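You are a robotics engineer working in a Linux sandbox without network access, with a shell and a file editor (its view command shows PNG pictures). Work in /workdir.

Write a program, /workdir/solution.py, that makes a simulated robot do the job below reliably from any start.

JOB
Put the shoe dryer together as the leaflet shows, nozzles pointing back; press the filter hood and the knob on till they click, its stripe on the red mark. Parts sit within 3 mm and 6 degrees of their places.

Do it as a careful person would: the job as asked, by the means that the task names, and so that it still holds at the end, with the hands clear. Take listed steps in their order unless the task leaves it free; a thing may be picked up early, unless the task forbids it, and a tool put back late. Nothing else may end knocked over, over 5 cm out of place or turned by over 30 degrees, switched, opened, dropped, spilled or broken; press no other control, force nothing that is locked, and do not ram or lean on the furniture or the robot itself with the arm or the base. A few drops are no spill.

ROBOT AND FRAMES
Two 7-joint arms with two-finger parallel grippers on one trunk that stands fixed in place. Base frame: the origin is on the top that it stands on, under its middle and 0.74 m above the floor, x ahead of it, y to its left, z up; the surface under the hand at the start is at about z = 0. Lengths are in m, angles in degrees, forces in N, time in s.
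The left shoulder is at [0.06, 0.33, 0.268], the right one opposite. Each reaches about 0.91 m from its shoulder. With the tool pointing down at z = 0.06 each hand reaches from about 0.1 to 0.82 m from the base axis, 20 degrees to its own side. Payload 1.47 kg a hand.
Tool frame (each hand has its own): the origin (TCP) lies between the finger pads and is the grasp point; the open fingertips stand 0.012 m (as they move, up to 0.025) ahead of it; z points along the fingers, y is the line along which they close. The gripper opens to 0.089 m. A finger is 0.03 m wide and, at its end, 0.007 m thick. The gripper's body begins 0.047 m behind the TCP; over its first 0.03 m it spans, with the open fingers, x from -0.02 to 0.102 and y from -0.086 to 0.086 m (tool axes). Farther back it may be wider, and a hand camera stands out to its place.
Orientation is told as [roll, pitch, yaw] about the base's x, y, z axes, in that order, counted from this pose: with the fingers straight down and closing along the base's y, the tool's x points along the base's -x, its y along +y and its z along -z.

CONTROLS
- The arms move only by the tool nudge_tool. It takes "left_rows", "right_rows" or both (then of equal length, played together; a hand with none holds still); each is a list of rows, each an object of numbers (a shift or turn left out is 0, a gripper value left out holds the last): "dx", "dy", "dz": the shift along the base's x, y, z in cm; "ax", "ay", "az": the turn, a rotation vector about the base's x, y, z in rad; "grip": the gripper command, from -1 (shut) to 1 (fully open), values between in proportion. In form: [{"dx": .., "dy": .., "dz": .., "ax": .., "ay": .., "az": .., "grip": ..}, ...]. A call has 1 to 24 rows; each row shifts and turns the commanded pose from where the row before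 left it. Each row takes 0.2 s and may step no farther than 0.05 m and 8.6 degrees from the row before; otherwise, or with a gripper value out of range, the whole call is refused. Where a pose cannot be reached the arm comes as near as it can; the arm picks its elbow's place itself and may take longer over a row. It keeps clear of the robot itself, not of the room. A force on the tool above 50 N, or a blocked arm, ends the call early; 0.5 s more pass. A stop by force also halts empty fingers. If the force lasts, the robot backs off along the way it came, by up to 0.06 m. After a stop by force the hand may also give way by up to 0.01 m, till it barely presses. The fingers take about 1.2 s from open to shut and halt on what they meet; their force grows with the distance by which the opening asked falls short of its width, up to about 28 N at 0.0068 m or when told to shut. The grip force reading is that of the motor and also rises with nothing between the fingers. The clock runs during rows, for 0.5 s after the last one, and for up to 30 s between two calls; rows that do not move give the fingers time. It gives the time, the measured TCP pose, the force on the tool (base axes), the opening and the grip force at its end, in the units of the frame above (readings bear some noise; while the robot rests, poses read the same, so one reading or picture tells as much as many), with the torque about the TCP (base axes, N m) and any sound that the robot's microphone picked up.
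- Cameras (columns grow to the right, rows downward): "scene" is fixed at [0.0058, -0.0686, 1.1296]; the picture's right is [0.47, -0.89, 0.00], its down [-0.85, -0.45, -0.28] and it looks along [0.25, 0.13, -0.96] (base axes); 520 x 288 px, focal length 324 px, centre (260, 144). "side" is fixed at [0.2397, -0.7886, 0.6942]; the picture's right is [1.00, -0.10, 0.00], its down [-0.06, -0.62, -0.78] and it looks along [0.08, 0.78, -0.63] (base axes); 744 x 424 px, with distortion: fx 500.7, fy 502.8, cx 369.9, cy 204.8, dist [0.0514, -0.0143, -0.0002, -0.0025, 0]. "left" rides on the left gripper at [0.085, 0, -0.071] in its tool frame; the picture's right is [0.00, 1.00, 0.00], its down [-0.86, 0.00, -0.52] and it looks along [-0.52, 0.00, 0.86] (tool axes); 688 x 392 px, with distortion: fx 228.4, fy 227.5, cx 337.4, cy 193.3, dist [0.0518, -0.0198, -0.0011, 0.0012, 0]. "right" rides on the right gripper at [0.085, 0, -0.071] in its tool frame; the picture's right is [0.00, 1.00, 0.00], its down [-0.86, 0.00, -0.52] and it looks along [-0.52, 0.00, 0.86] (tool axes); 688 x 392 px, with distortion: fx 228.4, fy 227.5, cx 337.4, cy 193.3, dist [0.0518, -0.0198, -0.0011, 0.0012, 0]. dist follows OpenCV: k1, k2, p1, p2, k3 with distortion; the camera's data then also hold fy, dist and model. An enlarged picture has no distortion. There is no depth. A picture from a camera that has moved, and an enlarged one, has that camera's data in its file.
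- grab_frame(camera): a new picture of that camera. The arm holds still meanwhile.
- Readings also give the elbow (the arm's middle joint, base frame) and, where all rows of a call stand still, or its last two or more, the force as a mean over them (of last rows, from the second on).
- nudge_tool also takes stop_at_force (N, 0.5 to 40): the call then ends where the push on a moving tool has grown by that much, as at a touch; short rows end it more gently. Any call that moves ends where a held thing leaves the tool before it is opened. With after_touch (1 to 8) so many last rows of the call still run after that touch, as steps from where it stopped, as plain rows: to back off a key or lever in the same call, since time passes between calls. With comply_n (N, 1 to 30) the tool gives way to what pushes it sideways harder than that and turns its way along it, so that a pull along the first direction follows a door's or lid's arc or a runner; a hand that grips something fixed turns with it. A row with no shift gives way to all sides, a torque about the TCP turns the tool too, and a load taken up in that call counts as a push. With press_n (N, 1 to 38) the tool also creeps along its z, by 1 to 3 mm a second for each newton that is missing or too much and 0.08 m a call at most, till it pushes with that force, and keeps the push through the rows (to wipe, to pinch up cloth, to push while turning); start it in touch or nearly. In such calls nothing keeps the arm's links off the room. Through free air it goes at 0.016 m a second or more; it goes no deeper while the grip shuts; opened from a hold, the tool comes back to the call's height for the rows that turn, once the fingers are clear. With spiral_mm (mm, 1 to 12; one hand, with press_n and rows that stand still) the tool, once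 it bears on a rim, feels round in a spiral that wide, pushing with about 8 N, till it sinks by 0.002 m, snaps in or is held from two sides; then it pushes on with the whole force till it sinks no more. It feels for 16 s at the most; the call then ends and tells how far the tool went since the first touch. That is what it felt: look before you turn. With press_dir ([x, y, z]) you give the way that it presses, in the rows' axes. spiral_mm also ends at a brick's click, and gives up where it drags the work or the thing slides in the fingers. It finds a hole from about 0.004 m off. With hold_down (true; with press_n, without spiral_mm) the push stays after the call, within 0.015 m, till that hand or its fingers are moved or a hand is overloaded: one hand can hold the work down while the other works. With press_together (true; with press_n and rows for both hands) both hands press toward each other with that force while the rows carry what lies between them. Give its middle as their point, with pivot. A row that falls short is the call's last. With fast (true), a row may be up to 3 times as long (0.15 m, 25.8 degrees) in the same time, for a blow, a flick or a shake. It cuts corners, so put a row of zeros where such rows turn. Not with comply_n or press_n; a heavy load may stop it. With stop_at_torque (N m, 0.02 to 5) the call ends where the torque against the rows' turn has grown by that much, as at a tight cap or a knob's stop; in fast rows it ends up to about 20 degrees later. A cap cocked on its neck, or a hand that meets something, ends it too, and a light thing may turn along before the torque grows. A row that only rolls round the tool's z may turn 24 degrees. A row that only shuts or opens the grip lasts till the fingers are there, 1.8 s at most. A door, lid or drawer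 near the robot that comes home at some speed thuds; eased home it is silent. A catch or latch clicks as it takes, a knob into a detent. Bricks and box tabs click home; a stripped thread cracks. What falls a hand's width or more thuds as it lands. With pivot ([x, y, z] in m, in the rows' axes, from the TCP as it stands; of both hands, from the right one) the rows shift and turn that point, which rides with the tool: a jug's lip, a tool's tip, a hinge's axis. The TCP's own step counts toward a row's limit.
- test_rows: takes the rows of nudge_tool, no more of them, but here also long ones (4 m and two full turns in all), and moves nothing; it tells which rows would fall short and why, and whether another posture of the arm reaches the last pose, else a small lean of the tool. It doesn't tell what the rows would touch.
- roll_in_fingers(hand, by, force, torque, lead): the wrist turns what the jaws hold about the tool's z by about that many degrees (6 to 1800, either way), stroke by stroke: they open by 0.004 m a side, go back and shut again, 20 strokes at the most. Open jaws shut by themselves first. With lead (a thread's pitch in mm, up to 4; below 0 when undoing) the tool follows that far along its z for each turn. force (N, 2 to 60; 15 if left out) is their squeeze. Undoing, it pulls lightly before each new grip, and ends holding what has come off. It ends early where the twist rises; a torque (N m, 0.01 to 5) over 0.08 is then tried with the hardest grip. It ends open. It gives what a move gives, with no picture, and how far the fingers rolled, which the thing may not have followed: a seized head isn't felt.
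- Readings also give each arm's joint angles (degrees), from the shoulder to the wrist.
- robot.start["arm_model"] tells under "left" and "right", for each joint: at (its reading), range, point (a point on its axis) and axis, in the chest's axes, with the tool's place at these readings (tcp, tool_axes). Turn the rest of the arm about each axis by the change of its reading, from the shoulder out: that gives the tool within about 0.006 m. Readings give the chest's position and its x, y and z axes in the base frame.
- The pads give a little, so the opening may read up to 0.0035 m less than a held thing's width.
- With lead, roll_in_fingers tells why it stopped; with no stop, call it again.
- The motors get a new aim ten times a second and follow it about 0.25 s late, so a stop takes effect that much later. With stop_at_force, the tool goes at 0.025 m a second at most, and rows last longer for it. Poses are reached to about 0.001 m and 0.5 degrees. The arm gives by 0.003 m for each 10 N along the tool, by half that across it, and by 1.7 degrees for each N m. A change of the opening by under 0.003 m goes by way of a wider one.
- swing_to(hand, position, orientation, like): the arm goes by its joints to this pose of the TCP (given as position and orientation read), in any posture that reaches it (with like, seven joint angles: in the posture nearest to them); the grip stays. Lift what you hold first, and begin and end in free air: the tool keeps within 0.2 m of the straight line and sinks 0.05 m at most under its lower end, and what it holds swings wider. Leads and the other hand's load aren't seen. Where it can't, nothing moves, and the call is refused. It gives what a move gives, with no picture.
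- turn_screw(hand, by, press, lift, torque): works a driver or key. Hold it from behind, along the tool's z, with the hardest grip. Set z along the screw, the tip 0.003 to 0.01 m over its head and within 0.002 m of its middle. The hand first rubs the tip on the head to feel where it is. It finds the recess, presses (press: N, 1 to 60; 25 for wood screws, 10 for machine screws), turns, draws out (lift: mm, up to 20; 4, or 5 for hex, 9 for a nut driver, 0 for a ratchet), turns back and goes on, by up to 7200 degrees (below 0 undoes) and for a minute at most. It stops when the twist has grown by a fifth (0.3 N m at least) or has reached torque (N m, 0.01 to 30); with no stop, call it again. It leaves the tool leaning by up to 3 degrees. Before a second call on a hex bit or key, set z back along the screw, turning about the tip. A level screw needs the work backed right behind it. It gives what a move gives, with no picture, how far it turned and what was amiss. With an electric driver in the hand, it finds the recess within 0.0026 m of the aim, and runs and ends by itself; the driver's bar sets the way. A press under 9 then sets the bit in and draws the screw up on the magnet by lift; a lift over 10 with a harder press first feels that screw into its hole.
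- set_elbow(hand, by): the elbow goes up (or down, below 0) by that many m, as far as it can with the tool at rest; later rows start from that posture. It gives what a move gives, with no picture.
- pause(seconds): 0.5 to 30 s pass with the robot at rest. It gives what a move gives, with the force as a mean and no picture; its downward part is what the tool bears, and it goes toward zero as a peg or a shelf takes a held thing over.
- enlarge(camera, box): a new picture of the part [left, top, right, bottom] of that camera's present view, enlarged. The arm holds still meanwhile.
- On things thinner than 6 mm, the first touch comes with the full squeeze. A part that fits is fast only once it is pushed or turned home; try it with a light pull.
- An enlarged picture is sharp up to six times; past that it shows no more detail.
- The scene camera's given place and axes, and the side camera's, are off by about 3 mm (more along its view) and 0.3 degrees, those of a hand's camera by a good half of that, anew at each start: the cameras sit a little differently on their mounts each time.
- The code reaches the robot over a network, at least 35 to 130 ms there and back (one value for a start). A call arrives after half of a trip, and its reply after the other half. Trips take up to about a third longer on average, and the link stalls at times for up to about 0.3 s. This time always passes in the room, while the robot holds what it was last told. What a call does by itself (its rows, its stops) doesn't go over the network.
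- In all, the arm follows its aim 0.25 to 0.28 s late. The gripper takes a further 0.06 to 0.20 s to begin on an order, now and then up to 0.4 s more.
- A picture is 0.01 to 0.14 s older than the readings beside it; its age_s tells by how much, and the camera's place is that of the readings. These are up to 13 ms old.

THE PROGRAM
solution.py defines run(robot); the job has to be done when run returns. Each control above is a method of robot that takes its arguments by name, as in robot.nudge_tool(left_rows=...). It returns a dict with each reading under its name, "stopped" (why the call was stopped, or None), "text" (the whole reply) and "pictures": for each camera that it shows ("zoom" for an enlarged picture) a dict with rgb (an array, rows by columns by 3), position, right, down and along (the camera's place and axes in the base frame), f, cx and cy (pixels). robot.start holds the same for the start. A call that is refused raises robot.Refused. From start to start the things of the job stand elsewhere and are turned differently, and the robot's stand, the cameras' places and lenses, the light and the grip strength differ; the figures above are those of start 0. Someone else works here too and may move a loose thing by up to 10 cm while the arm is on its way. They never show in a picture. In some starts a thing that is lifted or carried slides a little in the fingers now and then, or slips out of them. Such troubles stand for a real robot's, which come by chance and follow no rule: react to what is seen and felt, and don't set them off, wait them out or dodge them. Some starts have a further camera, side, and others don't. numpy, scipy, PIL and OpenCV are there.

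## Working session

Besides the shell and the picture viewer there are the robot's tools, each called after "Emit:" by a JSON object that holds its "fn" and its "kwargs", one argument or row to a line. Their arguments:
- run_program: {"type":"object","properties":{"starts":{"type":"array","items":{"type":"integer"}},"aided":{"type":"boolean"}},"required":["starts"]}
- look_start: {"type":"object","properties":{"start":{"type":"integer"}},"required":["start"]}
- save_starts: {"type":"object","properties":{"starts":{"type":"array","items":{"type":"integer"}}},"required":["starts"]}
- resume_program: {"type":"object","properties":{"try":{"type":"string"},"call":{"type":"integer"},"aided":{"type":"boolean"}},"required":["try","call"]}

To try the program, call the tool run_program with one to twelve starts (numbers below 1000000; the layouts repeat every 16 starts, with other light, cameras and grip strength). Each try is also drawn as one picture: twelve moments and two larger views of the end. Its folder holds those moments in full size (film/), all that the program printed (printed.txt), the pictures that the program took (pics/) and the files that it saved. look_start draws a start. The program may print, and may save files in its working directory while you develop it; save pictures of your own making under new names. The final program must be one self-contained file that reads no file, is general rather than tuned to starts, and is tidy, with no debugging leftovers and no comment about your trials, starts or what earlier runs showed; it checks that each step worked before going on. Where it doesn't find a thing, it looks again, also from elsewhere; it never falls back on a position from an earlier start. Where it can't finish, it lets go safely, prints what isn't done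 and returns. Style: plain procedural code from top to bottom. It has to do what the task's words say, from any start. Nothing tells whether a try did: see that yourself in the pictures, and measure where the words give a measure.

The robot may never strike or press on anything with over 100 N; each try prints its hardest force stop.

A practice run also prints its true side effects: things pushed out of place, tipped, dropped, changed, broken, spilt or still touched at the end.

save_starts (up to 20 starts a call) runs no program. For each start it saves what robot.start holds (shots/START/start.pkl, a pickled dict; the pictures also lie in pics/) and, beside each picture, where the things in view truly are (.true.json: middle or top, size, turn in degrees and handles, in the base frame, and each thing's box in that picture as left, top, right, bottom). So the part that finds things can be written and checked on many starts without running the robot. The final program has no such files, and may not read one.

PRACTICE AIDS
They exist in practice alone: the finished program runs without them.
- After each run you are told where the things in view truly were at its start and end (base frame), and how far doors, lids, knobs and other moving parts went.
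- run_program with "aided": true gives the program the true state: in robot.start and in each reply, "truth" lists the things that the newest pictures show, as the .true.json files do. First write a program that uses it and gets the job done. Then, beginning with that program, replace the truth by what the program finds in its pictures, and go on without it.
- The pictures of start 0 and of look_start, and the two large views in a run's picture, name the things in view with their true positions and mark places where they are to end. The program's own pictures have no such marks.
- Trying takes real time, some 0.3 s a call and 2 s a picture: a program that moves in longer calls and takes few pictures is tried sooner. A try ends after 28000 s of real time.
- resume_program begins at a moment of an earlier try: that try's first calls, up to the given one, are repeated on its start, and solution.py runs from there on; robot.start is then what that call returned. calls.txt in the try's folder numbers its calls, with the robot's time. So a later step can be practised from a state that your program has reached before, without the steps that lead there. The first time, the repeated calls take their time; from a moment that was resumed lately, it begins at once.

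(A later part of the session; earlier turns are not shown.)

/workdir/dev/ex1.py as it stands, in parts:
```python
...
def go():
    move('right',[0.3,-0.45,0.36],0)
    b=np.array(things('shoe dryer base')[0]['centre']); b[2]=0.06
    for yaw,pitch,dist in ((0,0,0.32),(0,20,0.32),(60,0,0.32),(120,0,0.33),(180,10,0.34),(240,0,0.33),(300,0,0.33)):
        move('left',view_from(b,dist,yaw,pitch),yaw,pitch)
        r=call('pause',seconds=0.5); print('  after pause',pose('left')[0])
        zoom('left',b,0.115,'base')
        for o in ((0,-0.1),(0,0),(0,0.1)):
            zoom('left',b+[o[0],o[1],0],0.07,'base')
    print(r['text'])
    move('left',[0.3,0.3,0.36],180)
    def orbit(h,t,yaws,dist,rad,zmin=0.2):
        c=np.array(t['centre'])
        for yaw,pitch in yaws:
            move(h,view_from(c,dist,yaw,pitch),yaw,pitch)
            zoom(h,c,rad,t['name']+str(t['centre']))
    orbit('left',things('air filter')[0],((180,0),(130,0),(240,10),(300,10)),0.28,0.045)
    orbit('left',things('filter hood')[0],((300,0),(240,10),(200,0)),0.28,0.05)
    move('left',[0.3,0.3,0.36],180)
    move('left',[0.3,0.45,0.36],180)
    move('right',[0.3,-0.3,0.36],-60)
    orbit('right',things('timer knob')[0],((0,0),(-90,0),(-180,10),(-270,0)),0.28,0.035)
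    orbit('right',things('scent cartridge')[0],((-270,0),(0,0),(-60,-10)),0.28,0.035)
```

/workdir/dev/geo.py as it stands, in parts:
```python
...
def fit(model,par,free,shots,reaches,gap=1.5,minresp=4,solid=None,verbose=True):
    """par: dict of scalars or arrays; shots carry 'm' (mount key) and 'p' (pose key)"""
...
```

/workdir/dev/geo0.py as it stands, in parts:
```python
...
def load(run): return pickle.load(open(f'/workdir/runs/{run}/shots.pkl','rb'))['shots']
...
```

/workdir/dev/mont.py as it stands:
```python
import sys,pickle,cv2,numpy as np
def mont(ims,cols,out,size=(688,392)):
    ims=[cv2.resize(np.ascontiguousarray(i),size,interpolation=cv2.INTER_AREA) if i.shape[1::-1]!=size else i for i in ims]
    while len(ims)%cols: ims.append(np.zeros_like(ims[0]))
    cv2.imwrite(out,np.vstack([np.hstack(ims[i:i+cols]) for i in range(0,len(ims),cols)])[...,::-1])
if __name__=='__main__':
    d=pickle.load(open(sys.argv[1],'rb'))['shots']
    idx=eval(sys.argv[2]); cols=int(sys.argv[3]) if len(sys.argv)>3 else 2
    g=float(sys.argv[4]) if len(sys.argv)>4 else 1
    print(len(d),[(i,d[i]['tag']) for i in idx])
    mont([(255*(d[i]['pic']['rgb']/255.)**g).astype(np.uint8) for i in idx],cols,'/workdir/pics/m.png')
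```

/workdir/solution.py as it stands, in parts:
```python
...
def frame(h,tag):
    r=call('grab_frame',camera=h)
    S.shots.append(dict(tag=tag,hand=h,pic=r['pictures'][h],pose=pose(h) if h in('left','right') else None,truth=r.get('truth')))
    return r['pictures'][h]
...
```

```bash
cd /workdir/dev; cat > t_pose.py <<'E'
from g_base4 import *
par=pickle.load(open('base_par4.pkl','rb'))
a_=np.radians(31.13)
for run,m,p,tags in (('007_start4','m4','p4',('base','shaft','tray','sock')),('006_start2','mr','p2',('well','tray','sock'))):
  for mode in (0,1):
    d=[s for s in load(run) if s['tag'] in tags]
    for s in d:
        s['m']=m; s['p']=p
        if mode:
            q,R=s['pose']; s['pic'].update(position=q+R@[0.085,0,-0.0708],right=R@[0,1,0],down=R@[-np.cos(a_),0,-np.sin(a_)],along=R@[-np.sin(a_),0,np.cos(a_)])
    print(run,mode); fit(model,par,[m,p],d,[8,6,4,4],minresp=2,verbose=True)
E
python t_pose.py 2>&1 | grep -v "^[86] "
```

```text
007_start4 0
4 19990 med 0.545
4 19983 med 0.549
per shot [0.33 0.28 0.76 0.73 0.93 0.45 0.64 0.44 0.68 0.72 0.23 1.34 0.24 0.87 0.84 0.19 0.33 0.5  0.62 0.82 0.33 0.75 0.38 0.87 0.84 0.29 0.32 1.24 0.97 0.89 0.71 1.31 1.51 1.8  1.39 0.49 1.66 1.12 0.45
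 0.81]
{'m4': [-0.99, 0.45, -1.06, 2.44, -2.19, 1.75], 'p4': [380.5, -9.94, -85.97]}
007_start4 1
4 20015 med 0.6
4 20009 med 0.601
per shot [0.35 0.4  1.46 0.68 0.65 0.32 0.27 0.39 0.6  0.69 0.46 0.89 0.77 1.31 0.98 0.26 0.59 0.91 0.72 0.88 0.34 0.54 0.53 0.91 0.91 0.24 0.17 0.3  0.92 0.78 0.8  1.52 1.84 1.32 1.49 0.53 0.93 1.12 0.81
 1.33]
{'m4': [-1.1, 0.5, -1.32, 2.78, -1.13, 1.63], 'p4': [380.0, -9.7, -85.95]}
006_start2 0
4 7732 med 0.851
4 7730 med 0.851
per shot [0.56 1.08 0.76 0.76 0.66 0.36 1.6  0.95 0.91 0.17 0.47 1.35 0.91 0.24 1.32 1.1  1.88 2.23 2.14 1.81 0.37 0.57 0.74 0.24 0.45 0.52 0.75 0.44]
{'mr': [0.61, -0.53, -1.93, -2.62, 2.28, -2.35], 'p2': [350.44, -5.04, -89.95]}
006_start2 1
4 7629 med 1.183
4 7623 med 1.166
per shot [0.69 0.63 1.04 1.66 0.34 0.66 1.91 1.54 1.21 0.62 0.94 0.9  0.39 1.49 0.76 0.89 1.98 2.17 1.32 1.81 0.67 0.83 1.75 1.22 0.98 1.66 2.06 1.88]
{'mr': [1.02, -0.61, -2.04, -0.81, 1.9, -3.4], 'p2': [350.04, -5.07, -89.82]}
```

```bash
mkdir -p /workdir/src; cd /workdir/src
cat > a_models.py <<'E'
"""Put the shoe dryer together.

The hand cameras survey the table, and the outline of each part is fitted to their pictures. Then, in the
leaflet's order, each part is looked at, picked up, measured in the fingers, set into its place and checked.
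Lengths are in mm, angles in degrees, and poses are 4 x 4 matrices in the base frame.
"""
from types import SimpleNamespace

import cv2
import numpy as np
from numpy.linalg import inv, norm
from scipy.spatial import ConvexHull
from scipy.spatial.transform import Rotation

S = SimpleNamespace()  # the robot, its latest readings and what is known of the table
SIDE = {"left": 1, "right": -1}


class Trouble(Exception):
    """A step didn't work."""


# ---------------------------------------------------------------- poses

def turn(axis, degrees):
    return Rotation.from_rotvec(np.multiply.outer(degrees, np.eye(3)["xyz".index(axis)]), degrees=True).as_matrix()


def pose(position=(0, 0, 0), rotation=np.eye(3)):
    T = np.eye(4)
    T[:3, :3], T[:3, 3] = rotation, position
    return T


def level(x, y, z=0, yaw=0):
    return pose((x, y, z), turn("z", yaw))


def pointing_down(yaw, pitch=0):
    return turn("z", yaw) @ turn("y", pitch + 180)


def raised(T, by):
    return level(0, 0, by) @ T


def twist(x):
    """The pose for a shift and a rotation vector, given as six numbers."""
    return pose(x[:3], Rotation.from_rotvec(x[3:6], degrees=True).as_matrix())


def moved(T, points):
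    return np.asarray(points, float) @ T[:3, :3].T + T[:3, 3]


def apart(A, B):
    """The shift and the rotation vector that lead from pose A to pose B."""
    return B[:3, 3] - A[:3, 3], Rotation.from_matrix(B[:3, :3] @ A[:3, :3].T).as_rotvec(degrees=True)


def unit(v):
    return v / np.maximum(norm(v, axis=-1, keepdims=True), 1e-9)


# ---------------------------------------------------------------- the shapes of the parts

# How red, green and blue change across an edge, from outside to inside. ANY stands for any change.
LIGHT, DARK, ANY = (0.3, 0.4, 0.3), (-0.3, -0.4, -0.3), (0, 0, 0)
RED, TEAL, PURPLE, YELLOW, PALE = (1, -1, 0), (-1, 0.5, 0.5), (0.2, -1, 0.8), (0.5, 0.5, -1), (0, 0, 1)


def ring(width, length, radius, z, x=0, y=0):
    """A level rectangle with rounded corners."""
    radius = min(radius, width / 2 - 0.02, length / 2 - 0.02)
    angle = np.radians(np.add.outer([0, 90, 180, 270], np.linspace(0, 90, 7))).ravel()
    return np.c_[x + np.repeat([1, -1, -1, 1], 7) * (width / 2 - radius) + radius * np.cos(angle),
                 y + np.repeat([1, 1, -1, -1], 7) * (length / 2 - radius) + radius * np.sin(angle), np.full(28, z)]


def disc(radius, z, x=0, y=0):
    return ring(2 * radius, 2 * radius, radius, z, x, y)


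def bar(width, length, z, x=0, y=0):
    return np.array([[1, 1, 0], [-1, 1, 0], [-1, -1, 0], [1, -1, 0]]) * [width / 2, length / 2, 0] + [x, y, z]


def mark(corners, colour, facing=(0, 0, 1)):
    """The edges of a patch on a surface, each as start, end, the normals of its two faces and colour."""
    rest = np.tile([*facing, *np.negative(facing), *colour], (len(corners), 1))
    return np.c_[corners, np.roll(corners, -1, 0), rest]


def outline(rings, colour):
    """The edges of the body through these rings. One shows where its first face is seen and its second is not."""
    here = np.array(rings)
    ahead = np.roll(here, -1, 1)
    sides = unit(np.cross(ahead[1:] - here[:-1], here[1:] - ahead[:-1]))
    ends = unit(np.cross(here, ahead).sum(1, keepdims=True)).repeat(here.shape[1], 1)
    faces = np.concatenate([-ends[:1], sides, ends[-1:]])
    around = np.concatenate([here, ahead, faces[1:], faces[:-1]], 2)
    along = np.concatenate([here[:-1], here[1:], np.roll(sides, 1, 1), sides], 2)
    edges = np.concatenate([around, along]).reshape(-1, 12)
    edges = np.r_[edges, edges[:, [3, 4, 5, 0, 1, 2, 9, 10, 11, 6, 7, 8]]]
    return np.c_[edges, np.tile(colour, (len(edges), 1))]


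def convex(points):
    middle = points.mean(0)
    return SimpleNamespace(points=points, planes=np.unique(ConvexHull(points).equations.round(4), axis=0),
                           middle=middle, radius=norm(points - middle, axis=1).max())


def shape(name, bodies, edges, **more):
    """A kind of thing: convex pieces that fill it, and points 1.5 mm apart along its edges."""
    edges = np.concatenate(edges)
    step = edges[:, 3:6] - edges[:, :3]
    counts = np.round(norm(step, axis=1) / 1.5 + 0.3).astype(int)
    which = np.repeat(np.arange(len(edges)), counts)
    share = np.concatenate([(np.arange(n) + 0.5) / n for n in counts if n])[:, None]
    pieces = [convex(np.concatenate(rings[i:i + 2])) for rings in bodies for i in range(len(rings) - 1)
              if abs(rings[i + 1][:, 2].mean() - rings[i][:, 2].mean()) > 0.1]
    corners = np.concatenate([piece.points for piece in pieces])
    return SimpleNamespace(name=name, pieces=pieces, corners=corners, middle=(corners.min(0) + corners.max(0)) / 2,
                           points=edges[which, :3] + share * step[which], tangents=unit(step[which]),
                           front=edges[which, 6:9], back=edges[which, 9:12], colours=edges[which, 12:], **more)


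DECK = 56
TRAY, WELL, DIAL = (-88, -42), (12, -42), (95, -42)
SOCKETS = [(-117, 40), (-39, 40), (39, 40), (117, 40)]


def base_shape():
    body = [ring(310, 163, 20, 3), ring(307.6, 161.8, 20, 54.6)]
    tray = [ring(75.8, 45.8, 7.8, z, *TRAY) for z in (DECK, 66)]
    well = [disc(16.4, z, *WELL) for z in (DECK, 72)]
    sockets = [[ring(41.4, 55.4, 16.5, z, *at) for z in (DECK, 76)] for at in SOCKETS]
    edges = [outline(body, DARK), outline(tray, LIGHT), outline(well, LIGHT),
             mark(moved(level(*DIAL), bar(2.65, 7.75, 56.1, 0, 21.15)), RED)]
    edges += [mark(moved(level(*DIAL, 0, -30 * i), bar(1.25, 4.3, 56.1, 0, 19.4)), LIGHT) for i in range(1, 10)]
    edges += [mark(ring(37.7, 51.7, 14.8, 76, *at), DARK) for at in SOCKETS]
    return shape("base", [body, tray, well] + sockets, edges, symmetry=360)


def filter_shape():
    body = [ring(69.8, 39.8, 4.9, z) for z in (0, 20.2)]
    pleats = [mark(bar(3.0, 31.7, 20.4, 4.84 * i), PALE) for i in range(-6, 7)]
    return shape("filter", [body], [outline(body, YELLOW)] + pleats, symmetry=180, entry=10,
                 grips=[(0, 40, 0, 11.5, 0), (90, 70, 0, 11.5, 1.5)])


def hood_shape():
    body = [ring(83, 53, 11.5, 0), ring(83, 53, 11.5, 23.4), ring(80.1, 50.1, 10, 24.9)]
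    slots = [mark(bar(3.64, 34, 25, 7.5 * i), DARK) for i in range(-4, 5)]
    return shape("filter hood", [body], [outline(body, ANY)] + slots, symmetry=180, entry=20,
                 grips=[(0, 53, 0, 6, 0), (90, 83, 0, 6, 6)])


def cartridge_shape():
    body = [disc(12.5, 0), disc(12.5, 32.5), disc(10.9, 32.51), disc(10.9, 39.5)]
    return shape("cartridge", [body], [outline(body, PURPLE)], symmetry=30, entry=16,
                 grips=[(yaw, 25, 0, 19, 0) for yaw in range(0, 180, 30)])


def knob_shape():
    body = [disc(15.9, 0), disc(15.9, 16.8), disc(15.2, 17.8)]
    return shape("knob", [body], [outline(body, RED), mark(bar(2.53, 10.56, 18.4, 0, 8.3), PALE)],
                 symmetry=360, entry=10, grips=[(yaw, 31.8, 0, 3.5, 0) for yaw in range(0, 180, 15)])


def tube_shape(name, shoulder):
    body = [ring(34, 48, 13, 0), ring(34, 48, 13, shoulder), ring(28.4, 42.2, 10, shoulder + 0.01),
            ring(28.4, 42.2, 10, shoulder + 11), ring(26.4, 40.2, 9, shoulder + 13.8)]
    return shape(name, [body], [outline(body, ANY), mark(ring(22, 36, 7, shoulder + 14), DARK)],
                 symmetry=180, entry=20, shoulder=shoulder,
                 grips=[(0, 34, 0, shoulder - 28, 0), (90, 48, 0, shoulder - 28, 0.3),
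                        (0, 34, 0, shoulder - 14, 1), (90, 48, 0, shoulder - 14, 1.3)])


def nozzle_shape():
    """The spout points along y."""
    sections = [(0, 0, 0, 49.4, 35.8, 13.6), (0.1, 29.9, 0, 49.8, 36.3, 14.3), (4.8, 43.5, 22.6, 47.2, 37.4, 14.2),
                (17.8, 56.8, 43.4, 38.7, 40.1, 12), (37.75, 67.7, 63.1, 25, 42.8, 6.5),
                (56, 75, 67, 18.25, 39.2, 4.8), (64, 77.9, 70.1, 13.5, 26.9, 5.1)]
    body = [moved(pose((0, y, z), turn("x", -lean)), ring(width, length, radius, 0))
            for y, z, lean, length, width, radius in sections]
    line = np.array([(0, 2.8, 70.1), (0, 30.7, 80.9), (0, 51.8, 85.35)])
    slots = [mark(np.r_[line + (x + 1, 0, 0), line[::-1] + (x - 1, 0, 0)], (0, -0.5, -0.5), (0, -0.3, 0.95))
             for x in (-7.04, 0, 7.04)]
    return shape("nozzle", [body], [outline(body, TEAL)] + slots, symmetry=360, entry=14,
                 grips=[(0, 38, 2, 22, 0)])


# symmetry: the smallest turn that leaves a part as it was; entry: how far it slides in or on;
# grips: the closing direction, the width there, the place along y, the fingertips' height and a cost.
BASE, FILTER, HOOD, CARTRIDGE, KNOB = base_shape(), filter_shape(), hood_shape(), cartridge_shape(), knob_shape()
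LONG_TUBE, SHORT_TUBE, NOZZLE = tube_shape("long tube", 125), tube_shape("short tube", 75), nozzle_shape()


# ---------------------------------------------------------------- the shape of the hand

FULL_OPENING = 88.8


def tips_ahead(opening):
    """How far the fingertips stand ahead of the TCP: the fingers swing on links."""
    return np.sqrt(55 ** 2 - (opening / 2 - 9) ** 2) - 30


def finger_boxes(narrow, wide):
    """The room that the fingers and their links take between two openings, as opposite corners."""
    boxes = []
    for side in (1, -1):
        for near, far, thick in ((0, 10, 7), (10, 38, 14), (38, 46, 21), (46, 57, 35), (57, 100, 50)):
            inner = narrow / 2 if near < 38 else narrow / 2 - 2 * (near - 38)
            boxes.append([(-15, side * inner, tips_ahead(wide) - far),
                          (15, side * min(wide / 2 + thick, 88), tips_ahead(narrow) - near)])
    return boxes


PALM = [(-25, -54, -100), (32, 54, -45)]
HAND_BOXES = [PALM, [(-40, -54, -250), (40, 54, -100)], [(-58, -20, -122), (-30, 20, -78)],
              [(72, -23, -98), (112, 23, -60)], [(32, -10, -125), (80, 10, -85)]]


def box_points(box, spacing):
    """Points all over a box's surface."""
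    lines = [np.linspace(a, b, int(abs(b - a) / spacing) + 2) for a, b in zip(*box)]
    points = np.stack(np.meshgrid(*lines), -1).reshape(-1, 3)
    return points[(np.isclose(points, box[0]) | np.isclose(points, box[1])).any(1)]


def hand_points(narrow, wide):
    return np.concatenate([box_points(box, 8) for box in finger_boxes(narrow, wide)]
                          + [box_points(box, 14) for box in HAND_BOXES])


E
cat > b_arm.py <<'E'
# ---------------------------------------------------------------- the arms

JOINT_RANGE = np.array([[-175, 175], [-116, 118], [-175, 175], [-3, 181], [-175, 175], [-95, 178], [-175, 175]])
UPPER_ARM, FOREARM, WRIST = np.array([52.5, 0, 293]), np.array([-77.6, 0, 342.5]), np.array([-76, 0, 246.8])
TRAVEL_HEIGHT = 420


def shoulder(hand):
    return np.array([60, 330 * SIDE[hand], 268])


def command(name, **arguments):
    reply = getattr(S.robot, name)(**arguments)
    if "left_position" in reply:
        S.readings = reply
    dev_call(name, arguments, reply)  #dev
    return reply


def tool(hand):
    lean = Rotation.from_euler("xyz", S.readings[hand + "_orientation"], degrees=True).as_matrix()
    return pose(1000 * np.array(S.readings[hand + "_position"]), lean @ pointing_down(0))


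def opening(hand):
    return 1000 * S.readings[hand + "_opening"]


def joints(hand):
    return np.array(S.readings[hand + "_joint angles"], float)


def tool_at(hand, angles):
    """The tool's pose at these joint angles."""
    q = np.array(angles)
    q[::2] *= -SIDE[hand]
    upper = turn("z", q[0]) @ turn("y", q[1]) @ turn("z", q[2])
    fore = upper @ turn("y", q[3])
    wrist = fore @ turn("z", q[4]) @ turn("y", q[5])
    return pose(shoulder(hand) + upper @ UPPER_ARM + fore @ FOREARM + wrist @ WRIST, wrist @ turn("z", q[6] - 180))


def postures(hand, T):
    """The joint angles that reach a pose, and how awkward each set is, the easiest first."""
    q7 = np.tile(np.arange(-174.0, 175, 3), 2)
    branch = np.repeat([1, -1], len(q7) // 2)
    wrist = T[:3, :3] @ turn("z", 180 - q7)
    reach = T[:3, 3] - wrist @ WRIST - shoulder(hand)
    bend = ((reach ** 2).sum(1) - UPPER_ARM @ UPPER_ARM - FOREARM @ FOREARM) / (2 * norm(UPPER_ARM) * norm(FOREARM))
    q4 = np.degrees(np.arccos(bend.clip(-1, 1)) + np.arctan2(*UPPER_ARM[::2]) - np.arctan2(*FOREARM[::2]))
    in_fore, in_wrist = turn("y", -q4) @ UPPER_ARM + FOREARM, np.einsum("nji,nj->ni", wrist, reach)
    slope = in_fore[:, 2] / np.hypot(in_wrist[:, 0], in_wrist[:, 2])
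    q6 = np.degrees(branch * np.arccos(slope.clip(-1, 1)) - np.arctan2(in_wrist[:, 0], in_wrist[:, 2]))
    across = np.einsum("nij,nj->ni", turn("y", q6), in_wrist)
    q5 = np.degrees(np.arctan2(0, in_fore[:, 0]) - np.arctan2(across[:, 1], across[:, 0]))
    upper = wrist @ turn("y", -q6) @ turn("z", -q5) @ turn("y", -q4)
    q1, q2, q3 = np.degrees([np.arctan2(upper[:, 1, 2], upper[:, 0, 2]), np.arccos(upper[:, 2, 2].clip(-1, 1)),
                             np.arctan2(upper[:, 2, 1], -upper[:, 2, 0])])
    q = np.r_[np.c_[q1, q2, q3, q4, q5, q6, q7], np.c_[q1 + 180, -q2, q3 + 180, q4, q5, q6, q7]]
    q[:, ::2] = (180 - SIDE[hand] * q[:, ::2]) % 360 - 180
    q[:, 5] = (q[:, 5] + 135) % 360 - 135
    room = np.minimum(q - JOINT_RANGE[:, 0], JOINT_RANGE[:, 1] - q).min(1)
    cost = ((q[:, [2, 4]] / 70) ** 2).sum(1) + (np.maximum(0, 15 - room) / 8) ** 2 + (q[:, 0] / 200) ** 2
    cost[(room < 2) | np.tile((abs(bend) > 0.97) | (abs(slope) > 1), 2)] = np.inf
    order = np.argsort(cost)[:np.isfinite(cost).sum()]
    return q[order], cost[order]


def nearest_posture(hand, T, like):
    q, cost = postures(hand, T)
    return q[np.argmin(norm(q - like, axis=1) / 30 + cost)] if len(q) else None


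def rows_between(A, B, step):
    """Rows that lead straight from one pose to another, in steps of at most this length."""
    shift, spin = apart(A, B)
    count = int(max(norm(shift) / step, norm(spin) / 6)) + 1
    values = np.r_[shift / 10, np.radians(spin)] / count
    return [dict(zip(("dx", "dy", "dz", "ax", "ay", "az"), values.tolist()))] * count


def glide(hand, T, step=30, touch=None):
    """Move straight to a pose and come to rest. Tells whether nothing stopped the hand."""
    rows = rows_between(tool(hand), T, step) + [{"dz": 0}] * 3
    guard = {"stop_at_force": touch} if touch else {}
    for first in range(0, len(rows), 24):
        if command("nudge_tool", **{hand + "_rows": rows[first:first + 24]}, **guard)["stopped"]:
            return False
    return True


def swing(hand, T, like=None):
    """Go to a pose by the joints and come to rest. Tells whether the hand got there."""
    if like is None:
        q = postures(hand, T)[0]
        if not len(q):
            return False
        like = q[0]
    lean = Rotation.from_matrix(T[:3, :3] @ pointing_down(0).T).as_euler("xyz", degrees=True)
    try:
        reply = command("swing_to", hand=hand, position=(T[:3, 3] / 1000).tolist(), orientation=lean.tolist(),
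                        like=like.tolist())
    except S.robot.Refused as refusal:
        log("swing refused", refusal)  #dev
        return False
    command("pause", seconds=0.6)
    return not reply["stopped"] and norm(apart(tool(hand), T)[0]) < 10


def set_opening(hand, width):
    grip = float(np.clip(2 * width / FULL_OPENING - 1, -1, 1))
    command("nudge_tool", **{hand + "_rows": [{"grip": grip}] + [{"dz": 0}] * 3})


def rise(hand, height):
    """Go straight up to this height, unless the hand is there already."""
    here = tool(hand)
    return here[2, 3] > height - 5 or glide(hand, raised(here, height - here[2, 3]))


def parking(hand):
    return pose((280, 500 * SIDE[hand], TRAVEL_HEIGHT), pointing_down(180))


E
cat > c_eyes.py <<'E'
# ---------------------------------------------------------------- pictures

def camera_pose(picture):
    return pose(1000 * np.array(picture["position"]), np.c_[picture["right"], picture["down"], picture["along"]])


def take_shot(hand, around=None):
    """An undistorted picture from a hand: its whole view, or the part of it that shows these points."""
    lens = S.robot.start["pictures"][hand]
    size = np.array(lens["rgb"].shape[1::-1])
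    middle, half = size / 2, size / 2
    if around is not None:
        seen = moved(inv(tool(hand) @ S.mount[hand]), around)
        pixels = (lens["f"] * seen[:, :2] / np.maximum(seen[:, 2:], 20) + (lens["cx"], lens["cy"])).clip(0, size)
        half = size * np.clip((np.ptp(pixels, axis=0) / size).max() * 1.05, 1 / 6, 1) / 2
        middle = np.clip((pixels.min(0) + pixels.max(0)) / 2, half, size - half)
    box = np.r_[middle - half, middle + half].round().astype(int).tolist()
    picture = command("enlarge", camera=hand, box=box)["pictures"]["zoom"]
    shot = SimpleNamespace(hand=hand, rgb=picture["rgb"], camera=camera_pose(picture), f=picture["f"],
                           centre=np.array([picture["cx"], picture["cy"]]) - 0.5, tool=tool(hand),
                           opening=opening(hand))
    dev_shot(shot)  #dev
    return shot


def eye(shot):
    """Where the camera truly was, with the error of its mount taken out."""
    return shot.camera @ S.mount_error[shot.hand]


def project(shot, points):
    seen = moved(inv(eye(shot)), points)
    return shot.centre + shot.f * seen[..., :2] / np.maximum(seen[..., 2:], 1)


def viewpoint(hand, target, distance, yaw, pitch):
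    """The tool pose that puts a point in the middle of the hand's picture."""
    camera = pose(rotation=pointing_down(yaw, pitch)) @ S.mount[hand]
    return pose(target - camera[:3, 3] - distance * camera[:3, 2], pointing_down(yaw, pitch))


E
cat > dev_tools.py <<'E'
import pickle, time
np.set_printoptions(precision=2, suppress=True, linewidth=220)
DEV = SimpleNamespace(shots=[], calls=0, tag='', notes=[], truth=None)
def log(*a): print('[%d %.0fs]' % (DEV.calls, S.readings['t'] if hasattr(S,'readings') else 0), *a)
def dev_call(name, arguments, reply):
    DEV.calls += 1
    if reply.get('truth'): DEV.truth = reply['truth']
    extra = [l for l in reply['text'].split('\n') if not any(l.startswith(k) for k in ('t:', 'left_', 'right_', 'chest', 'head'))]
    if name not in ('enlarge', 'test_rows') and (extra or reply['stopped']): log('  ', name, ' | '.join(extra)[:260])
def dev_shot(shot):
    shot.tag = DEV.tag; shot.call = DEV.calls; shot.index = len(DEV.shots); shot.truth = DEV.truth; DEV.shots.append(shot)
def dev_save():
    keep = [{k: v for k, v in vars(s).items() if k not in ('smooth', 'blockers', 'slopes')} for s in DEV.shots]
    pickle.dump(dict(shots=keep, notes=DEV.notes, truth=S.robot.start.get('truth'), error=getattr(S, 'mount_error', None)), open('shots.pkl', 'wb'))
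def show(T):
    return np.r_[T[:3, 3], Rotation.from_matrix(T[:3, :3]).as_euler('xyz', degrees=True)].round(2)
E
cat > x_survey.py <<'E'
def run(robot):
    S.robot, S.readings = robot, robot.start
    S.mount = {hand: inv(tool(hand)) @ camera_pose(robot.start["pictures"][hand]) for hand in SIDE}
    S.mount_error = {hand: np.eye(4) for hand in SIDE}
    try:
        for hand in SIDE: rise(hand, TRAVEL_HEIGHT)
        for hand in SIDE: log(hand, swing(hand, parking(hand)))
        for hand, side in SIDE.items():
            for x, y, z, yaw, pitch in ((320,500,550,180,28),(600,400,500,180,5),(600,60,500,180,5),(360,150,550,180,28),(150,80,500,240,25)):
                R = pointing_down(180 + side*(yaw-180), pitch)
                T = pose(np.array([x, side*y, z]) - R @ S.mount[hand][:3, 3], R)
                if swing(hand, T): s = take_shot(hand)
                else: log('no view', hand, x, y)
            swing(hand, parking(hand))
        log(s.rgb.shape, s.f, s.centre, tool_at(hand, joints(hand))[:3,3]-tool(hand)[:3,3])
    finally: dev_save()
E
cat > ../build.sh <<'E'
#!/bin/bash
# usage: build.sh file...   (dev build)
cd /workdir/src; cat "$@" dev_tools.py > ../solution.py; cd ..; python -c "import time;t=time.time();import solution;print('ok',round(time.time()-t,2))"
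E
chmod +x ../build.sh; ../build.sh a_models.py b_arm.py c_eyes.py x_survey.py
```

```text
ok 0.39
```

Emit:
{"fn": "run_program", "kwargs": {
  "starts": [16,17,18,19,20,21,22,23],
  "aided": true
}}

```text
start 16: the program ran to its end; ended at 57 s after 40 calls; force stops 0; side effects: none; picture: runs/009_start16/film.png
truly, at the start (base frame, m): shoe dryer base middle [0.27, 0.039, 0.038], turned 135.0 degrees; short air tube middle [0.331, 0.279, 0.045], turned 39.0 degrees; shoe nozzle middle [0.377, 0.424, 0.043], turned 105.0 degrees; long air tube middle [0.322, 0.501, 0.07], turned -103.0 degrees; shoe nozzle middle [0.426, 0.329, 0.043], turned 77.0 degrees; long air tube middle [0.505, -0.238, 0.07], turned -133.0 degrees; shoe nozzle middle [0.267, -0.193, 0.043], turned -116.0 degrees; short air tube middle [0.299, -0.372, 0.045], turned 24.0 degrees; shoe nozzle middle [0.358, -0.229, 0.043], turned -179.0 degrees; air filter middle [0.173, 0.251, 0.01], turned 164.0 degrees; scent cartridge middle [0.244, -0.266, 0.02], turned 31.0 degrees; filter hood middle [0.636, 0.42, 0.013], turned -82.0 degrees; timer knob middle [0.552, -0.307, 0.009], turned 179.0 degrees; leaflet middle [0.62, 0.091, 0.133], turned -91.0 degrees
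truly, at the end (base frame, m): shoe dryer base middle [0.27, 0.039, 0.038], turned 135.0 degrees; short air tube middle [0.331, 0.279, 0.045], turned 39.0 degrees; shoe nozzle middle [0.377, 0.424, 0.043], turned 105.0 degrees; long air tube middle [0.322, 0.501, 0.07], turned -103.0 degrees; shoe nozzle middle [0.426, 0.329, 0.043], turned 77.0 degrees; long air tube middle [0.505, -0.238, 0.07], turned -133.0 degrees; shoe nozzle middle [0.267, -0.193, 0.043], turned -116.0 degrees; short air tube middle [0.299, -0.372, 0.045], turned 24.0 degrees; shoe nozzle middle [0.358, -0.229, 0.043], turned -179.0 degrees; air filter middle [0.173, 0.251, 0.01], turned 164.0 degrees; scent cartridge middle [0.244, -0.266, 0.02], turned 31.0 degrees; filter hood middle [0.636, 0.42, 0.013], turned -82.0 degrees; timer knob middle [0.552, -0.307, 0.009], turned 179.0 degrees; end cap middle [0.285, -0.61, 0.095], turned 90.0 degrees; shaft spacer middle [0.285, -0.63, 0.095], turned 90.0 degrees; worn brush middle [0.285, -0.656, 0.095], turned -90.0 degrees
[1 2s]    nudge_tool left joints allow a turn about the tool's z of: [70.0, -350.0]
[2 4s]    nudge_tool right joints allow a turn about the tool's z of: [320.0, -30.0]
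[4 8s] left True
[6 12s] right True
[40 57s] (389, 688, 3) 213.6 [334.9 187.8] [-0.   -0.05  0.03]

start 17: the program ran to its end; ended at 55 s after 38 calls; force stops 2, the hardest at 50 N; side effects: none; picture: runs/009_start17/film.png
truly, at the start (base frame, m): shoe dryer base middle [0.173, 0.075, 0.038], turned 98.0 degrees; short air tube middle [0.457, 0.515, 0.045], turned -158.0 degrees; shoe nozzle middle [0.406, 0.402, 0.043], turned 64.0 degrees; long air tube middle [0.304, 0.582, 0.07], turned 148.0 degrees; shoe nozzle middle [0.255, 0.406, 0.043], turned -60.0 degrees; long air tube middle [0.308, -0.163, 0.07], turned 37.0 degrees; shoe nozzle middle [0.369, -0.044, 0.043], turned 125.0 degrees; short air tube middle [0.411, -0.149, 0.045], turned 28.0 degrees; shoe nozzle middle [0.331, -0.261, 0.043], turned 152.0 degrees; air filter middle [0.222, 0.516, 0.01], turned 106.0 degrees; scent cartridge middle [0.337, 0.134, 0.02], turned 138.0 degrees; filter hood middle [0.025, 0.456, 0.013], turned -33.0 degrees; timer knob middle [0.021, -0.132, 0.009], turned -166.0 degrees; wall brush middle [0.086, 0.835, 0.096], turned -90.0 degrees; wall brush middle [0.011, 0.835, 0.096], turned -90.0 degrees; lint filter middle [0.166, 0.835, 0.096], turned -90.0 degrees
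truly, at the end (base frame, m): shoe dryer base middle [0.173, 0.075, 0.038], turned 98.0 degrees; short air tube middle [0.457, 0.515, 0.045], turned -158.0 degrees; shoe nozzle middle [0.406, 0.402, 0.043], turned 64.0 degrees; long air tube middle [0.304, 0.582, 0.07], turned 148.0 degrees; shoe nozzle middle [0.255, 0.406, 0.043], turned -60.0 degrees; long air tube middle [0.308, -0.163, 0.07], turned 37.0 degrees; shoe nozzle middle [0.369, -0.044, 0.043], turned 125.0 degrees; short air tube middle [0.411, -0.149, 0.045], turned 28.0 degrees; shoe nozzle middle [0.331, -0.261, 0.043], turned 152.0 degrees; air filter middle [0.222, 0.516, 0.01], turned 106.0 degrees; scent cartridge middle [0.337, 0.134, 0.02], turned 138.0 degrees; filter hood middle [0.025, 0.456, 0.013], turned -33.0 degrees; timer knob middle [0.021, -0.132, 0.009], turned -166.0 degrees; end cap middle [0.185, -0.51, 0.095], turned 90.0 degrees; shaft spacer middle [0.185, -0.53, 0.095], turned 90.0 degrees; worn brush middle [0.185, -0.556, 0.095], turned -90.0 degrees
[1 2s]    nudge_tool left joints allow a turn about the tool's z of: [270.0, -80.0]
[2 4s]    nudge_tool right joints allow a turn about the tool's z of: [310.0, -40.0]
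[4 8s] left True
[6 12s] right True
[13 20s]    swing_to stops so far: 1, the hardest at 50 N | stopped (left hand): the force on the tool passed its limit at 50 N (the readings are from after the stop); the commanded pose is now the measured one
[14 21s]    pause stops so far: 1, the hardest at 50 N
[14 21s] no view left 600 60
[15 22s]    swing_to stops so far: 1, the hardest at 50 N
[16 24s]    pause stops so far: 1, the hardest at 50 N
[18 27s]    swing_to stops so far: 1, the hardest at 50 N
[19 28s]    pause stops so far: 1, the hardest at 50 N
[21 32s]    swing_to stops so far: 1, the hardest at 50 N
[22 34s]    pause stops so far: 1, the hardest at 50 N
[23 35s]    swing_to stops so far: 1, the hardest at 50 N
[24 36s]    pause stops so far: 1, the hardest at 50 N
[26 38s]    swing_to stops so far: 1, the hardest at 50 N
[27 40s]    pause stops so far: 1, the hardest at 50 N
[29 41s]    swing_to stops so far: 2, the hardest at 50 N | stopped (right hand): the force on the tool passed its limit at 50 N (the readings are from after the stop); the commanded pose is now the measured one
[30 42s]    pause stops so far: 2, the hardest at 50 N
[30 42s] no view right 600 60
[31 45s]    swing_to stops so far: 2, the hardest at 50 N
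[32 46s]    pause stops so far: 2, the hardest at 50 N
[34 49s]    swing_to stops so far: 2, the hardest at 50 N
[35 50s]    pause stops so far: 2, the hardest at 50 N
[37 54s]    swing_to stops so far: 2, the hardest at 50 N
[38 55s]    pause stops so far: 2, the hardest at 50 N
[38 55s] (389, 688, 3) 213.6 [334.9 187.8] [ 0.27  0.2  -0.37]

start 18: the program ran to its end; ended at 60 s after 40 calls; force stops 0; side effects: none; picture: runs/009_start18/film.png
truly, at the start (base frame, m): shoe dryer base middle [0.35, -0.005, 0.038], turned -90.0 degrees; short air tube middle [0.188, 0.327, 0.045], turned -155.0 degrees; shoe nozzle middle [0.413, 0.348, 0.043], turned -51.0 degrees; long air tube middle [0.52, 0.312, 0.07], turned 88.0 degrees; shoe nozzle middle [0.323, 0.236, 0.043], turned -84.0 degrees; long air tube middle [0.406, -0.302, 0.07], turned -160.0 degrees; shoe nozzle middle [0.166, -0.235, 0.043], turned 141.0 degrees; short air tube middle [0.498, -0.402, 0.045], turned -34.0 degrees; shoe nozzle middle [0.315, -0.398, 0.043], turned 131.0 degrees; air filter middle [0.133, 0.226, 0.01], turned -122.0 degrees; scent cartridge middle [0.469, -0.014, 0.02], turned -96.0 degrees; filter hood middle [0.112, 0.008, 0.013], turned 117.0 degrees; timer knob middle [0.216, -0.067, 0.009], turned 34.0 degrees; leaflet middle [0.615, -0.001, 0.133], turned -85.0 degrees
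truly, at the end (base frame, m): shoe dryer base middle [0.35, -0.005, 0.038], turned -90.0 degrees; short air tube middle [0.188, 0.327, 0.045], turned -155.0 degrees; shoe nozzle middle [0.413, 0.348, 0.043], turned -51.0 degrees; long air tube middle [0.52, 0.312, 0.07], turned 88.0 degrees; shoe nozzle middle [0.323, 0.236, 0.043], turned -84.0 degrees; long air tube middle [0.406, -0.302, 0.07], turned -160.0 degrees; shoe nozzle middle [0.166, -0.235, 0.043], turned 141.0 degrees; short air tube middle [0.498, -0.402, 0.045], turned -34.0 degrees; shoe nozzle middle [0.315, -0.398, 0.043], turned 131.0 degrees; air filter middle [0.133, 0.226, 0.01], turned -122.0 degrees; scent cartridge middle [0.469, -0.014, 0.02], turned -96.0 degrees; filter hood middle [0.112, 0.008, 0.013], turned 117.0 degrees; timer knob middle [0.216, -0.067, 0.009], turned 34.0 degrees; end cap middle [0.285, -0.66, 0.095], turned 90.0 degrees; shaft spacer middle [0.285, -0.68, 0.095], turned 90.0 degrees; lint filter middle [0.266, 0.685, 0.096], turned -90.0 degrees
[1 2s]    nudge_tool left joints allow a turn about the tool's z of: [80.0, -340.0]
[2 4s]    nudge_tool right joints allow a turn about the tool's z of: [320.0, -40.0]
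[4 9s] left True
[6 13s] right True
[40 60s] (389, 688, 3) 213.6 [334.9 187.8] [0.34 0.31 0.42]

start 19: the program ran to its end; ended at 58 s after 40 calls; force stops 0; side effects: none; picture: runs/009_start19/film.png
truly, at the start (base frame, m): shoe dryer base middle [0.375, 0.022, 0.038], turned -98.0 degrees; short air tube middle [0.325, 0.324, 0.045], turned 175.0 degrees; shoe nozzle middle [0.418, 0.43, 0.043], turned 43.0 degrees; long air tube middle [0.444, 0.255, 0.07], turned 1.0 degrees; shoe nozzle middle [0.33, 0.232, 0.043], turned -80.0 degrees; long air tube middle [0.527, -0.208, 0.07], turned -57.0 degrees; shoe nozzle middle [0.352, -0.272, 0.043], turned -155.0 degrees; short air tube middle [0.244, -0.243, 0.045], turned 141.0 degrees; shoe nozzle middle [0.488, -0.304, 0.043], turned 55.0 degrees; air filter middle [0.209, 0.073, 0.01], turned 121.0 degrees; scent cartridge middle [0.383, -0.404, 0.02], turned -138.0 degrees; filter hood middle [0.193, 0.398, 0.013], turned -134.0 degrees; timer knob middle [0.227, -0.371, 0.009], turned 85.0 degrees; leaflet middle [0.628, 0.077, 0.133], turned -93.0 degrees
truly, at the end (base frame, m): shoe dryer base middle [0.375, 0.022, 0.038], turned -98.0 degrees; short air tube middle [0.325, 0.324, 0.045], turned 175.0 degrees; shoe nozzle middle [0.418, 0.43, 0.043], turned 43.0 degrees; long air tube middle [0.444, 0.255, 0.07], turned 1.0 degrees; shoe nozzle middle [0.33, 0.232, 0.043], turned -80.0 degrees; long air tube middle [0.527, -0.208, 0.07], turned -57.0 degrees; shoe nozzle middle [0.352, -0.272, 0.043], turned -155.0 degrees; short air tube middle [0.244, -0.243, 0.045], turned 141.0 degrees; shoe nozzle middle [0.488, -0.304, 0.043], turned 55.0 degrees; air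 filter middle [0.209, 0.073, 0.01], turned 121.0 degrees; scent cartridge middle [0.383, -0.404, 0.02], turned -138.0 degrees; filter hood middle [0.193, 0.398, 0.013], turned -134.0 degrees; timer knob middle [0.227, -0.371, 0.009], turned 85.0 degrees; end cap middle [0.285, -0.66, 0.095], turned 90.0 degrees; shaft spacer middle [0.285, -0.68, 0.095], turned 90.0 degrees; lint filter middle [0.266, 0.685, 0.096], turned -90.0 degrees
[1 2s]    nudge_tool left joints allow a turn about the tool's z of: [30.0, -320.0]
[2 4s]    nudge_tool right joints allow a turn about the tool's z of: [340.0, -100.0]
[4 8s] left True
[6 12s] right True
[40 58s] (389, 688, 3) 213.6 [334.9 187.8] [ 0.14 -0.31  0.07]

start 20: the program ran to its end; ended at 59 s after 40 calls; force stops 0; side effects: none; picture: runs/009_start20/film.png
truly, at the start (base frame, m): shoe dryer base middle [0.38, -0.01, 0.038], turned -86.0 degrees; short air tube middle [0.487, 0.274, 0.045], turned -164.0 degrees; shoe nozzle middle [0.394, 0.368, 0.043], turned 45.0 degrees; long air tube middle [0.408, 0.229, 0.07], turned -27.0 degrees; shoe nozzle middle [0.242, 0.231, 0.043], turned -156.0 degrees; long air tube middle [0.193, -0.234, 0.07], turned 143.0 degrees; shoe nozzle middle [0.402, -0.284, 0.043], turned 67.0 degrees; short air tube middle [0.421, -0.423, 0.045], turned 175.0 degrees; shoe nozzle middle [0.27, -0.405, 0.043], turned 48.0 degrees; air filter middle [0.172, -0.016, 0.01], turned 10.0 degrees; scent cartridge middle [0.59, -0.283, 0.02], turned -117.0 degrees; filter hood middle [0.222, 0.095, 0.013], turned 114.0 degrees; timer knob middle [0.172, -0.104, 0.009], turned -174.0 degrees; leaflet middle [0.629, 0.016, 0.133], turned -90.0 degrees; new brush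 middle [0.41, -0.515, 0.063], turned 0.0 degrees; wheel cradle middle [0.41, -0.515, 0.013], turned -90.0 degrees
truly, at the end (base frame, m): shoe dryer base middle [0.38, -0.01, 0.038], turned -86.0 degrees; short air tube middle [0.487, 0.274, 0.045], turned -164.0 degrees; shoe nozzle middle [0.394, 0.368, 0.043], turned 45.0 degrees; long air tube middle [0.408, 0.229, 0.07], turned -27.0 degrees; shoe nozzle middle [0.242, 0.231, 0.043], turned -156.0 degrees; long air tube middle [0.193, -0.234, 0.07], turned 143.0 degrees; shoe nozzle middle [0.402, -0.284, 0.043], turned 67.0 degrees; short air tube middle [0.421, -0.423, 0.045], turned 175.0 degrees; shoe nozzle middle [0.27, -0.405, 0.043], turned 48.0 degrees; air filter middle [0.172, -0.016, 0.01], turned 10.0 degrees; scent cartridge middle [0.59, -0.283, 0.02], turned -117.0 degrees; filter hood middle [0.222, 0.095, 0.013], turned 114.0 degrees; timer knob middle [0.172, -0.104, 0.009], turned -174.0 degrees; end cap middle [0.285, -0.66, 0.095], turned 90.0 degrees; shaft spacer middle [0.285, -0.68, 0.095], turned 90.0 degrees; new brush middle [0.41, -0.515, 0.063], turned 0.0 degrees
[1 2s]    nudge_tool left joints allow a turn about the tool's z of: [30.0, -320.0]
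[2 4s]    nudge_tool right joints allow a turn about the tool's z of: [330.0, -80.0]
[4 8s] left True
[6 12s] right True
[40 58s] (389, 688, 3) 213.6 [334.9 187.8] [ 0.06 -0.03  0.06]

start 21: the program ran to its end; ended at 57 s after 40 calls; force stops 0; side effects: none; picture: runs/009_start21/film.png
truly, at the start (base frame, m): shoe dryer base middle [0.338, -0.077, 0.038], turned -91.0 degrees; short air tube middle [0.386, 0.349, 0.045], turned -50.0 degrees; shoe nozzle middle [0.355, 0.214, 0.043], turned 112.0 degrees; long air tube middle [0.483, 0.037, 0.07], turned -74.0 degrees; shoe nozzle middle [0.397, 0.123, 0.043], turned -98.0 degrees; long air tube middle [0.065, -0.445, 0.07], turned 156.0 degrees; shoe nozzle middle [0.274, -0.319, 0.043], turned -30.0 degrees; short air tube middle [0.542, -0.472, 0.045], turned 29.0 degrees; shoe nozzle middle [0.242, -0.445, 0.043], turned 68.0 degrees; air filter middle [0.513, 0.217, 0.01], turned -97.0 degrees; scent cartridge middle [0.185, -0.145, 0.02], turned -175.0 degrees; filter hood middle [0.237, 0.31, 0.013], turned 98.0 degrees; timer knob middle [0.192, -0.27, 0.009], turned 4.0 degrees; leaflet middle [0.639, -0.07, 0.133], turned -91.0 degrees; new brush middle [0.41, -0.615, 0.063], turned 0.0 degrees
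truly, at the end (base frame, m): shoe dryer base middle [0.338, -0.077, 0.038], turned -91.0 degrees; short air tube middle [0.386, 0.349, 0.045], turned -50.0 degrees; shoe nozzle middle [0.355, 0.214, 0.043], turned 112.0 degrees; long air tube middle [0.483, 0.037, 0.07], turned -74.0 degrees; shoe nozzle middle [0.397, 0.123, 0.043], turned -98.0 degrees; long air tube middle [0.065, -0.445, 0.07], turned 156.0 degrees; shoe nozzle middle [0.274, -0.319, 0.043], turned -30.0 degrees; short air tube middle [0.542, -0.472, 0.045], turned 29.0 degrees; shoe nozzle middle [0.242, -0.445, 0.043], turned 68.0 degrees; air filter middle [0.513, 0.217, 0.01], turned -97.0 degrees; scent cartridge middle [0.185, -0.145, 0.02], turned -175.0 degrees; filter hood middle [0.237, 0.31, 0.013], turned 98.0 degrees; timer knob middle [0.192, -0.27, 0.009], turned 4.0 degrees; lint filter middle [0.266, 0.585, 0.096], turned -90.0 degrees; wall brush middle [0.336, 0.585, 0.096], turned -90.0 degrees; wall brush middle [0.186, 0.585, 0.096], turned -90.0 degrees
[1 2s]    nudge_tool left joints allow a turn about the tool's z of: [30.0, -320.0]
[2 4s]    nudge_tool right joints allow a turn about the tool's z of: [360.0, -90.0]
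[4 8s] left True
[6 12s] right True
[40 56s] (389, 688, 3) 213.6 [334.9 187.8] [-0.27  0.23 -0.16]

start 22: the program ran to its end; ended at 57 s after 40 calls; force stops 0; side effects: none; picture: runs/009_start22/film.png
truly, at the start (base frame, m): shoe dryer base middle [0.406, -0.074, 0.038], turned -93.0 degrees; short air tube middle [0.303, 0.195, 0.045], turned -122.0 degrees; shoe nozzle middle [0.42, 0.29, 0.043], turned 99.0 degrees; long air tube middle [0.387, 0.177, 0.07], turned -108.0 degrees; shoe nozzle middle [0.564, 0.19, 0.043], turned -144.0 degrees; long air tube middle [0.473, -0.344, 0.07], turned 71.0 degrees; shoe nozzle middle [0.365, -0.293, 0.043], turned -96.0 degrees; short air tube middle [0.263, -0.386, 0.045], turned -33.0 degrees; shoe nozzle middle [0.576, -0.412, 0.043], turned -145.0 degrees; air filter middle [0.179, -0.074, 0.01], turned -122.0 degrees; scent cartridge middle [0.206, -0.493, 0.02], turned 120.0 degrees; filter hood middle [0.148, 0.206, 0.013], turned -121.0 degrees; timer knob middle [0.227, -0.198, 0.009], turned -89.0 degrees; leaflet middle [0.628, -0.101, 0.133], turned -90.0 degrees
truly, at the end (base frame, m): shoe dryer base middle [0.406, -0.074, 0.038], turned -93.0 degrees; short air tube middle [0.303, 0.195, 0.045], turned -122.0 degrees; shoe nozzle middle [0.42, 0.29, 0.043], turned 99.0 degrees; long air tube middle [0.387, 0.177, 0.07], turned -108.0 degrees; shoe nozzle middle [0.564, 0.19, 0.043], turned -144.0 degrees; long air tube middle [0.473, -0.344, 0.07], turned 71.0 degrees; shoe nozzle middle [0.365, -0.293, 0.043], turned -96.0 degrees; short air tube middle [0.263, -0.386, 0.045], turned -33.0 degrees; shoe nozzle middle [0.576, -0.412, 0.043], turned -145.0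 degrees; air filter middle [0.179, -0.074, 0.01], turned -122.0 degrees; scent cartridge middle [0.206, -0.493, 0.02], turned 120.0 degrees; filter hood middle [0.148, 0.206, 0.013], turned -121.0 degrees; timer knob middle [0.227, -0.198, 0.009], turned -89.0 degrees; lint filter middle [0.266, 0.585, 0.096], turned -90.0 degrees; wall brush middle [0.336, 0.585, 0.096], turned -90.0 degrees; new brush middle [0.41, -0.615, 0.063], turned 0.0 degrees
[1 2s]    nudge_tool left joints allow a turn about the tool's z of: [30.0, -320.0]
[2 4s]    nudge_tool right joints allow a turn about the tool's z of: [360.0, -100.0]
[4 8s] left True
[6 12s] right True
[40 57s] (389, 688, 3) 213.6 [334.9 187.8] [-0.17 -0.14  0.38]

start 23: the program ran to its end; ended at 57 s after 40 calls; force stops 0; side effects: none; picture: runs/009_start23/film.png
truly, at the start (base frame, m): shoe dryer base middle [0.34, 0.033, 0.038], turned 173.0 degrees; short air tube middle [0.193, 0.278, 0.045], turned -8.0 degrees; shoe nozzle middle [0.109, 0.209, 0.043], turned 95.0 degrees; long air tube middle [0.386, 0.436, 0.07], turned 157.0 degrees; shoe nozzle middle [0.43, 0.32, 0.043], turned 153.0 degrees; long air tube middle [0.598, -0.209, 0.07], turned 134.0 degrees; shoe nozzle middle [0.43, -0.199, 0.043], turned 177.0 degrees; short air tube middle [0.354, -0.149, 0.045], turned -109.0 degrees; shoe nozzle middle [0.311, -0.308, 0.043], turned -174.0 degrees; air filter middle [0.429, 0.214, 0.01], turned 158.0 degrees; scent cartridge middle [0.275, -0.149, 0.02], turned 36.0 degrees; filter hood middle [0.3, 0.38, 0.013], turned 84.0 degrees; timer knob middle [0.162, -0.178, 0.009], turned -26.0 degrees; leaflet middle [0.629, 0.077, 0.133], turned -92.0 degrees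; new brush middle [0.41, -0.465, 0.063], turned 0.0 degrees
truly, at the end (base frame, m): shoe dryer base middle [0.34, 0.033, 0.038], turned 173.0 degrees; short air tube middle [0.193, 0.278, 0.045], turned -8.0 degrees; shoe nozzle middle [0.109, 0.209, 0.043], turned 95.0 degrees; long air tube middle [0.386, 0.436, 0.07], turned 157.0 degrees; shoe nozzle middle [0.43, 0.32, 0.043], turned 153.0 degrees; long air tube middle [0.598, -0.209, 0.07], turned 134.0 degrees; shoe nozzle middle [0.43, -0.199, 0.043], turned 177.0 degrees; short air tube middle [0.354, -0.149, 0.045], turned -109.0 degrees; shoe nozzle middle [0.311, -0.308, 0.043], turned -174.0 degrees; air filter middle [0.429, 0.214, 0.01], turned 158.0 degrees; scent cartridge middle [0.275, -0.149, 0.02], turned 36.0 degrees; filter hood middle [0.3, 0.38, 0.013], turned 84.0 degrees; timer knob middle [0.162, -0.178, 0.009], turned -26.0 degrees; end cap middle [0.285, -0.61, 0.095], turned 90.0 degrees; shaft spacer middle [0.285, -0.63, 0.095], turned 90.0 degrees; worn brush middle [0.285, -0.656, 0.095], turned -90.0 degrees
[1 2s]    nudge_tool left joints allow a turn about the tool's z of: [100.0, -360.0]
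[2 4s]    nudge_tool right joints allow a turn about the tool's z of: [320.0, -30.0]
[4 8s] left True
[6 12s] right True
[40 57s] (389, 688, 3) 213.6 [334.9 187.8] [0.06 0.   0.1 ]
```

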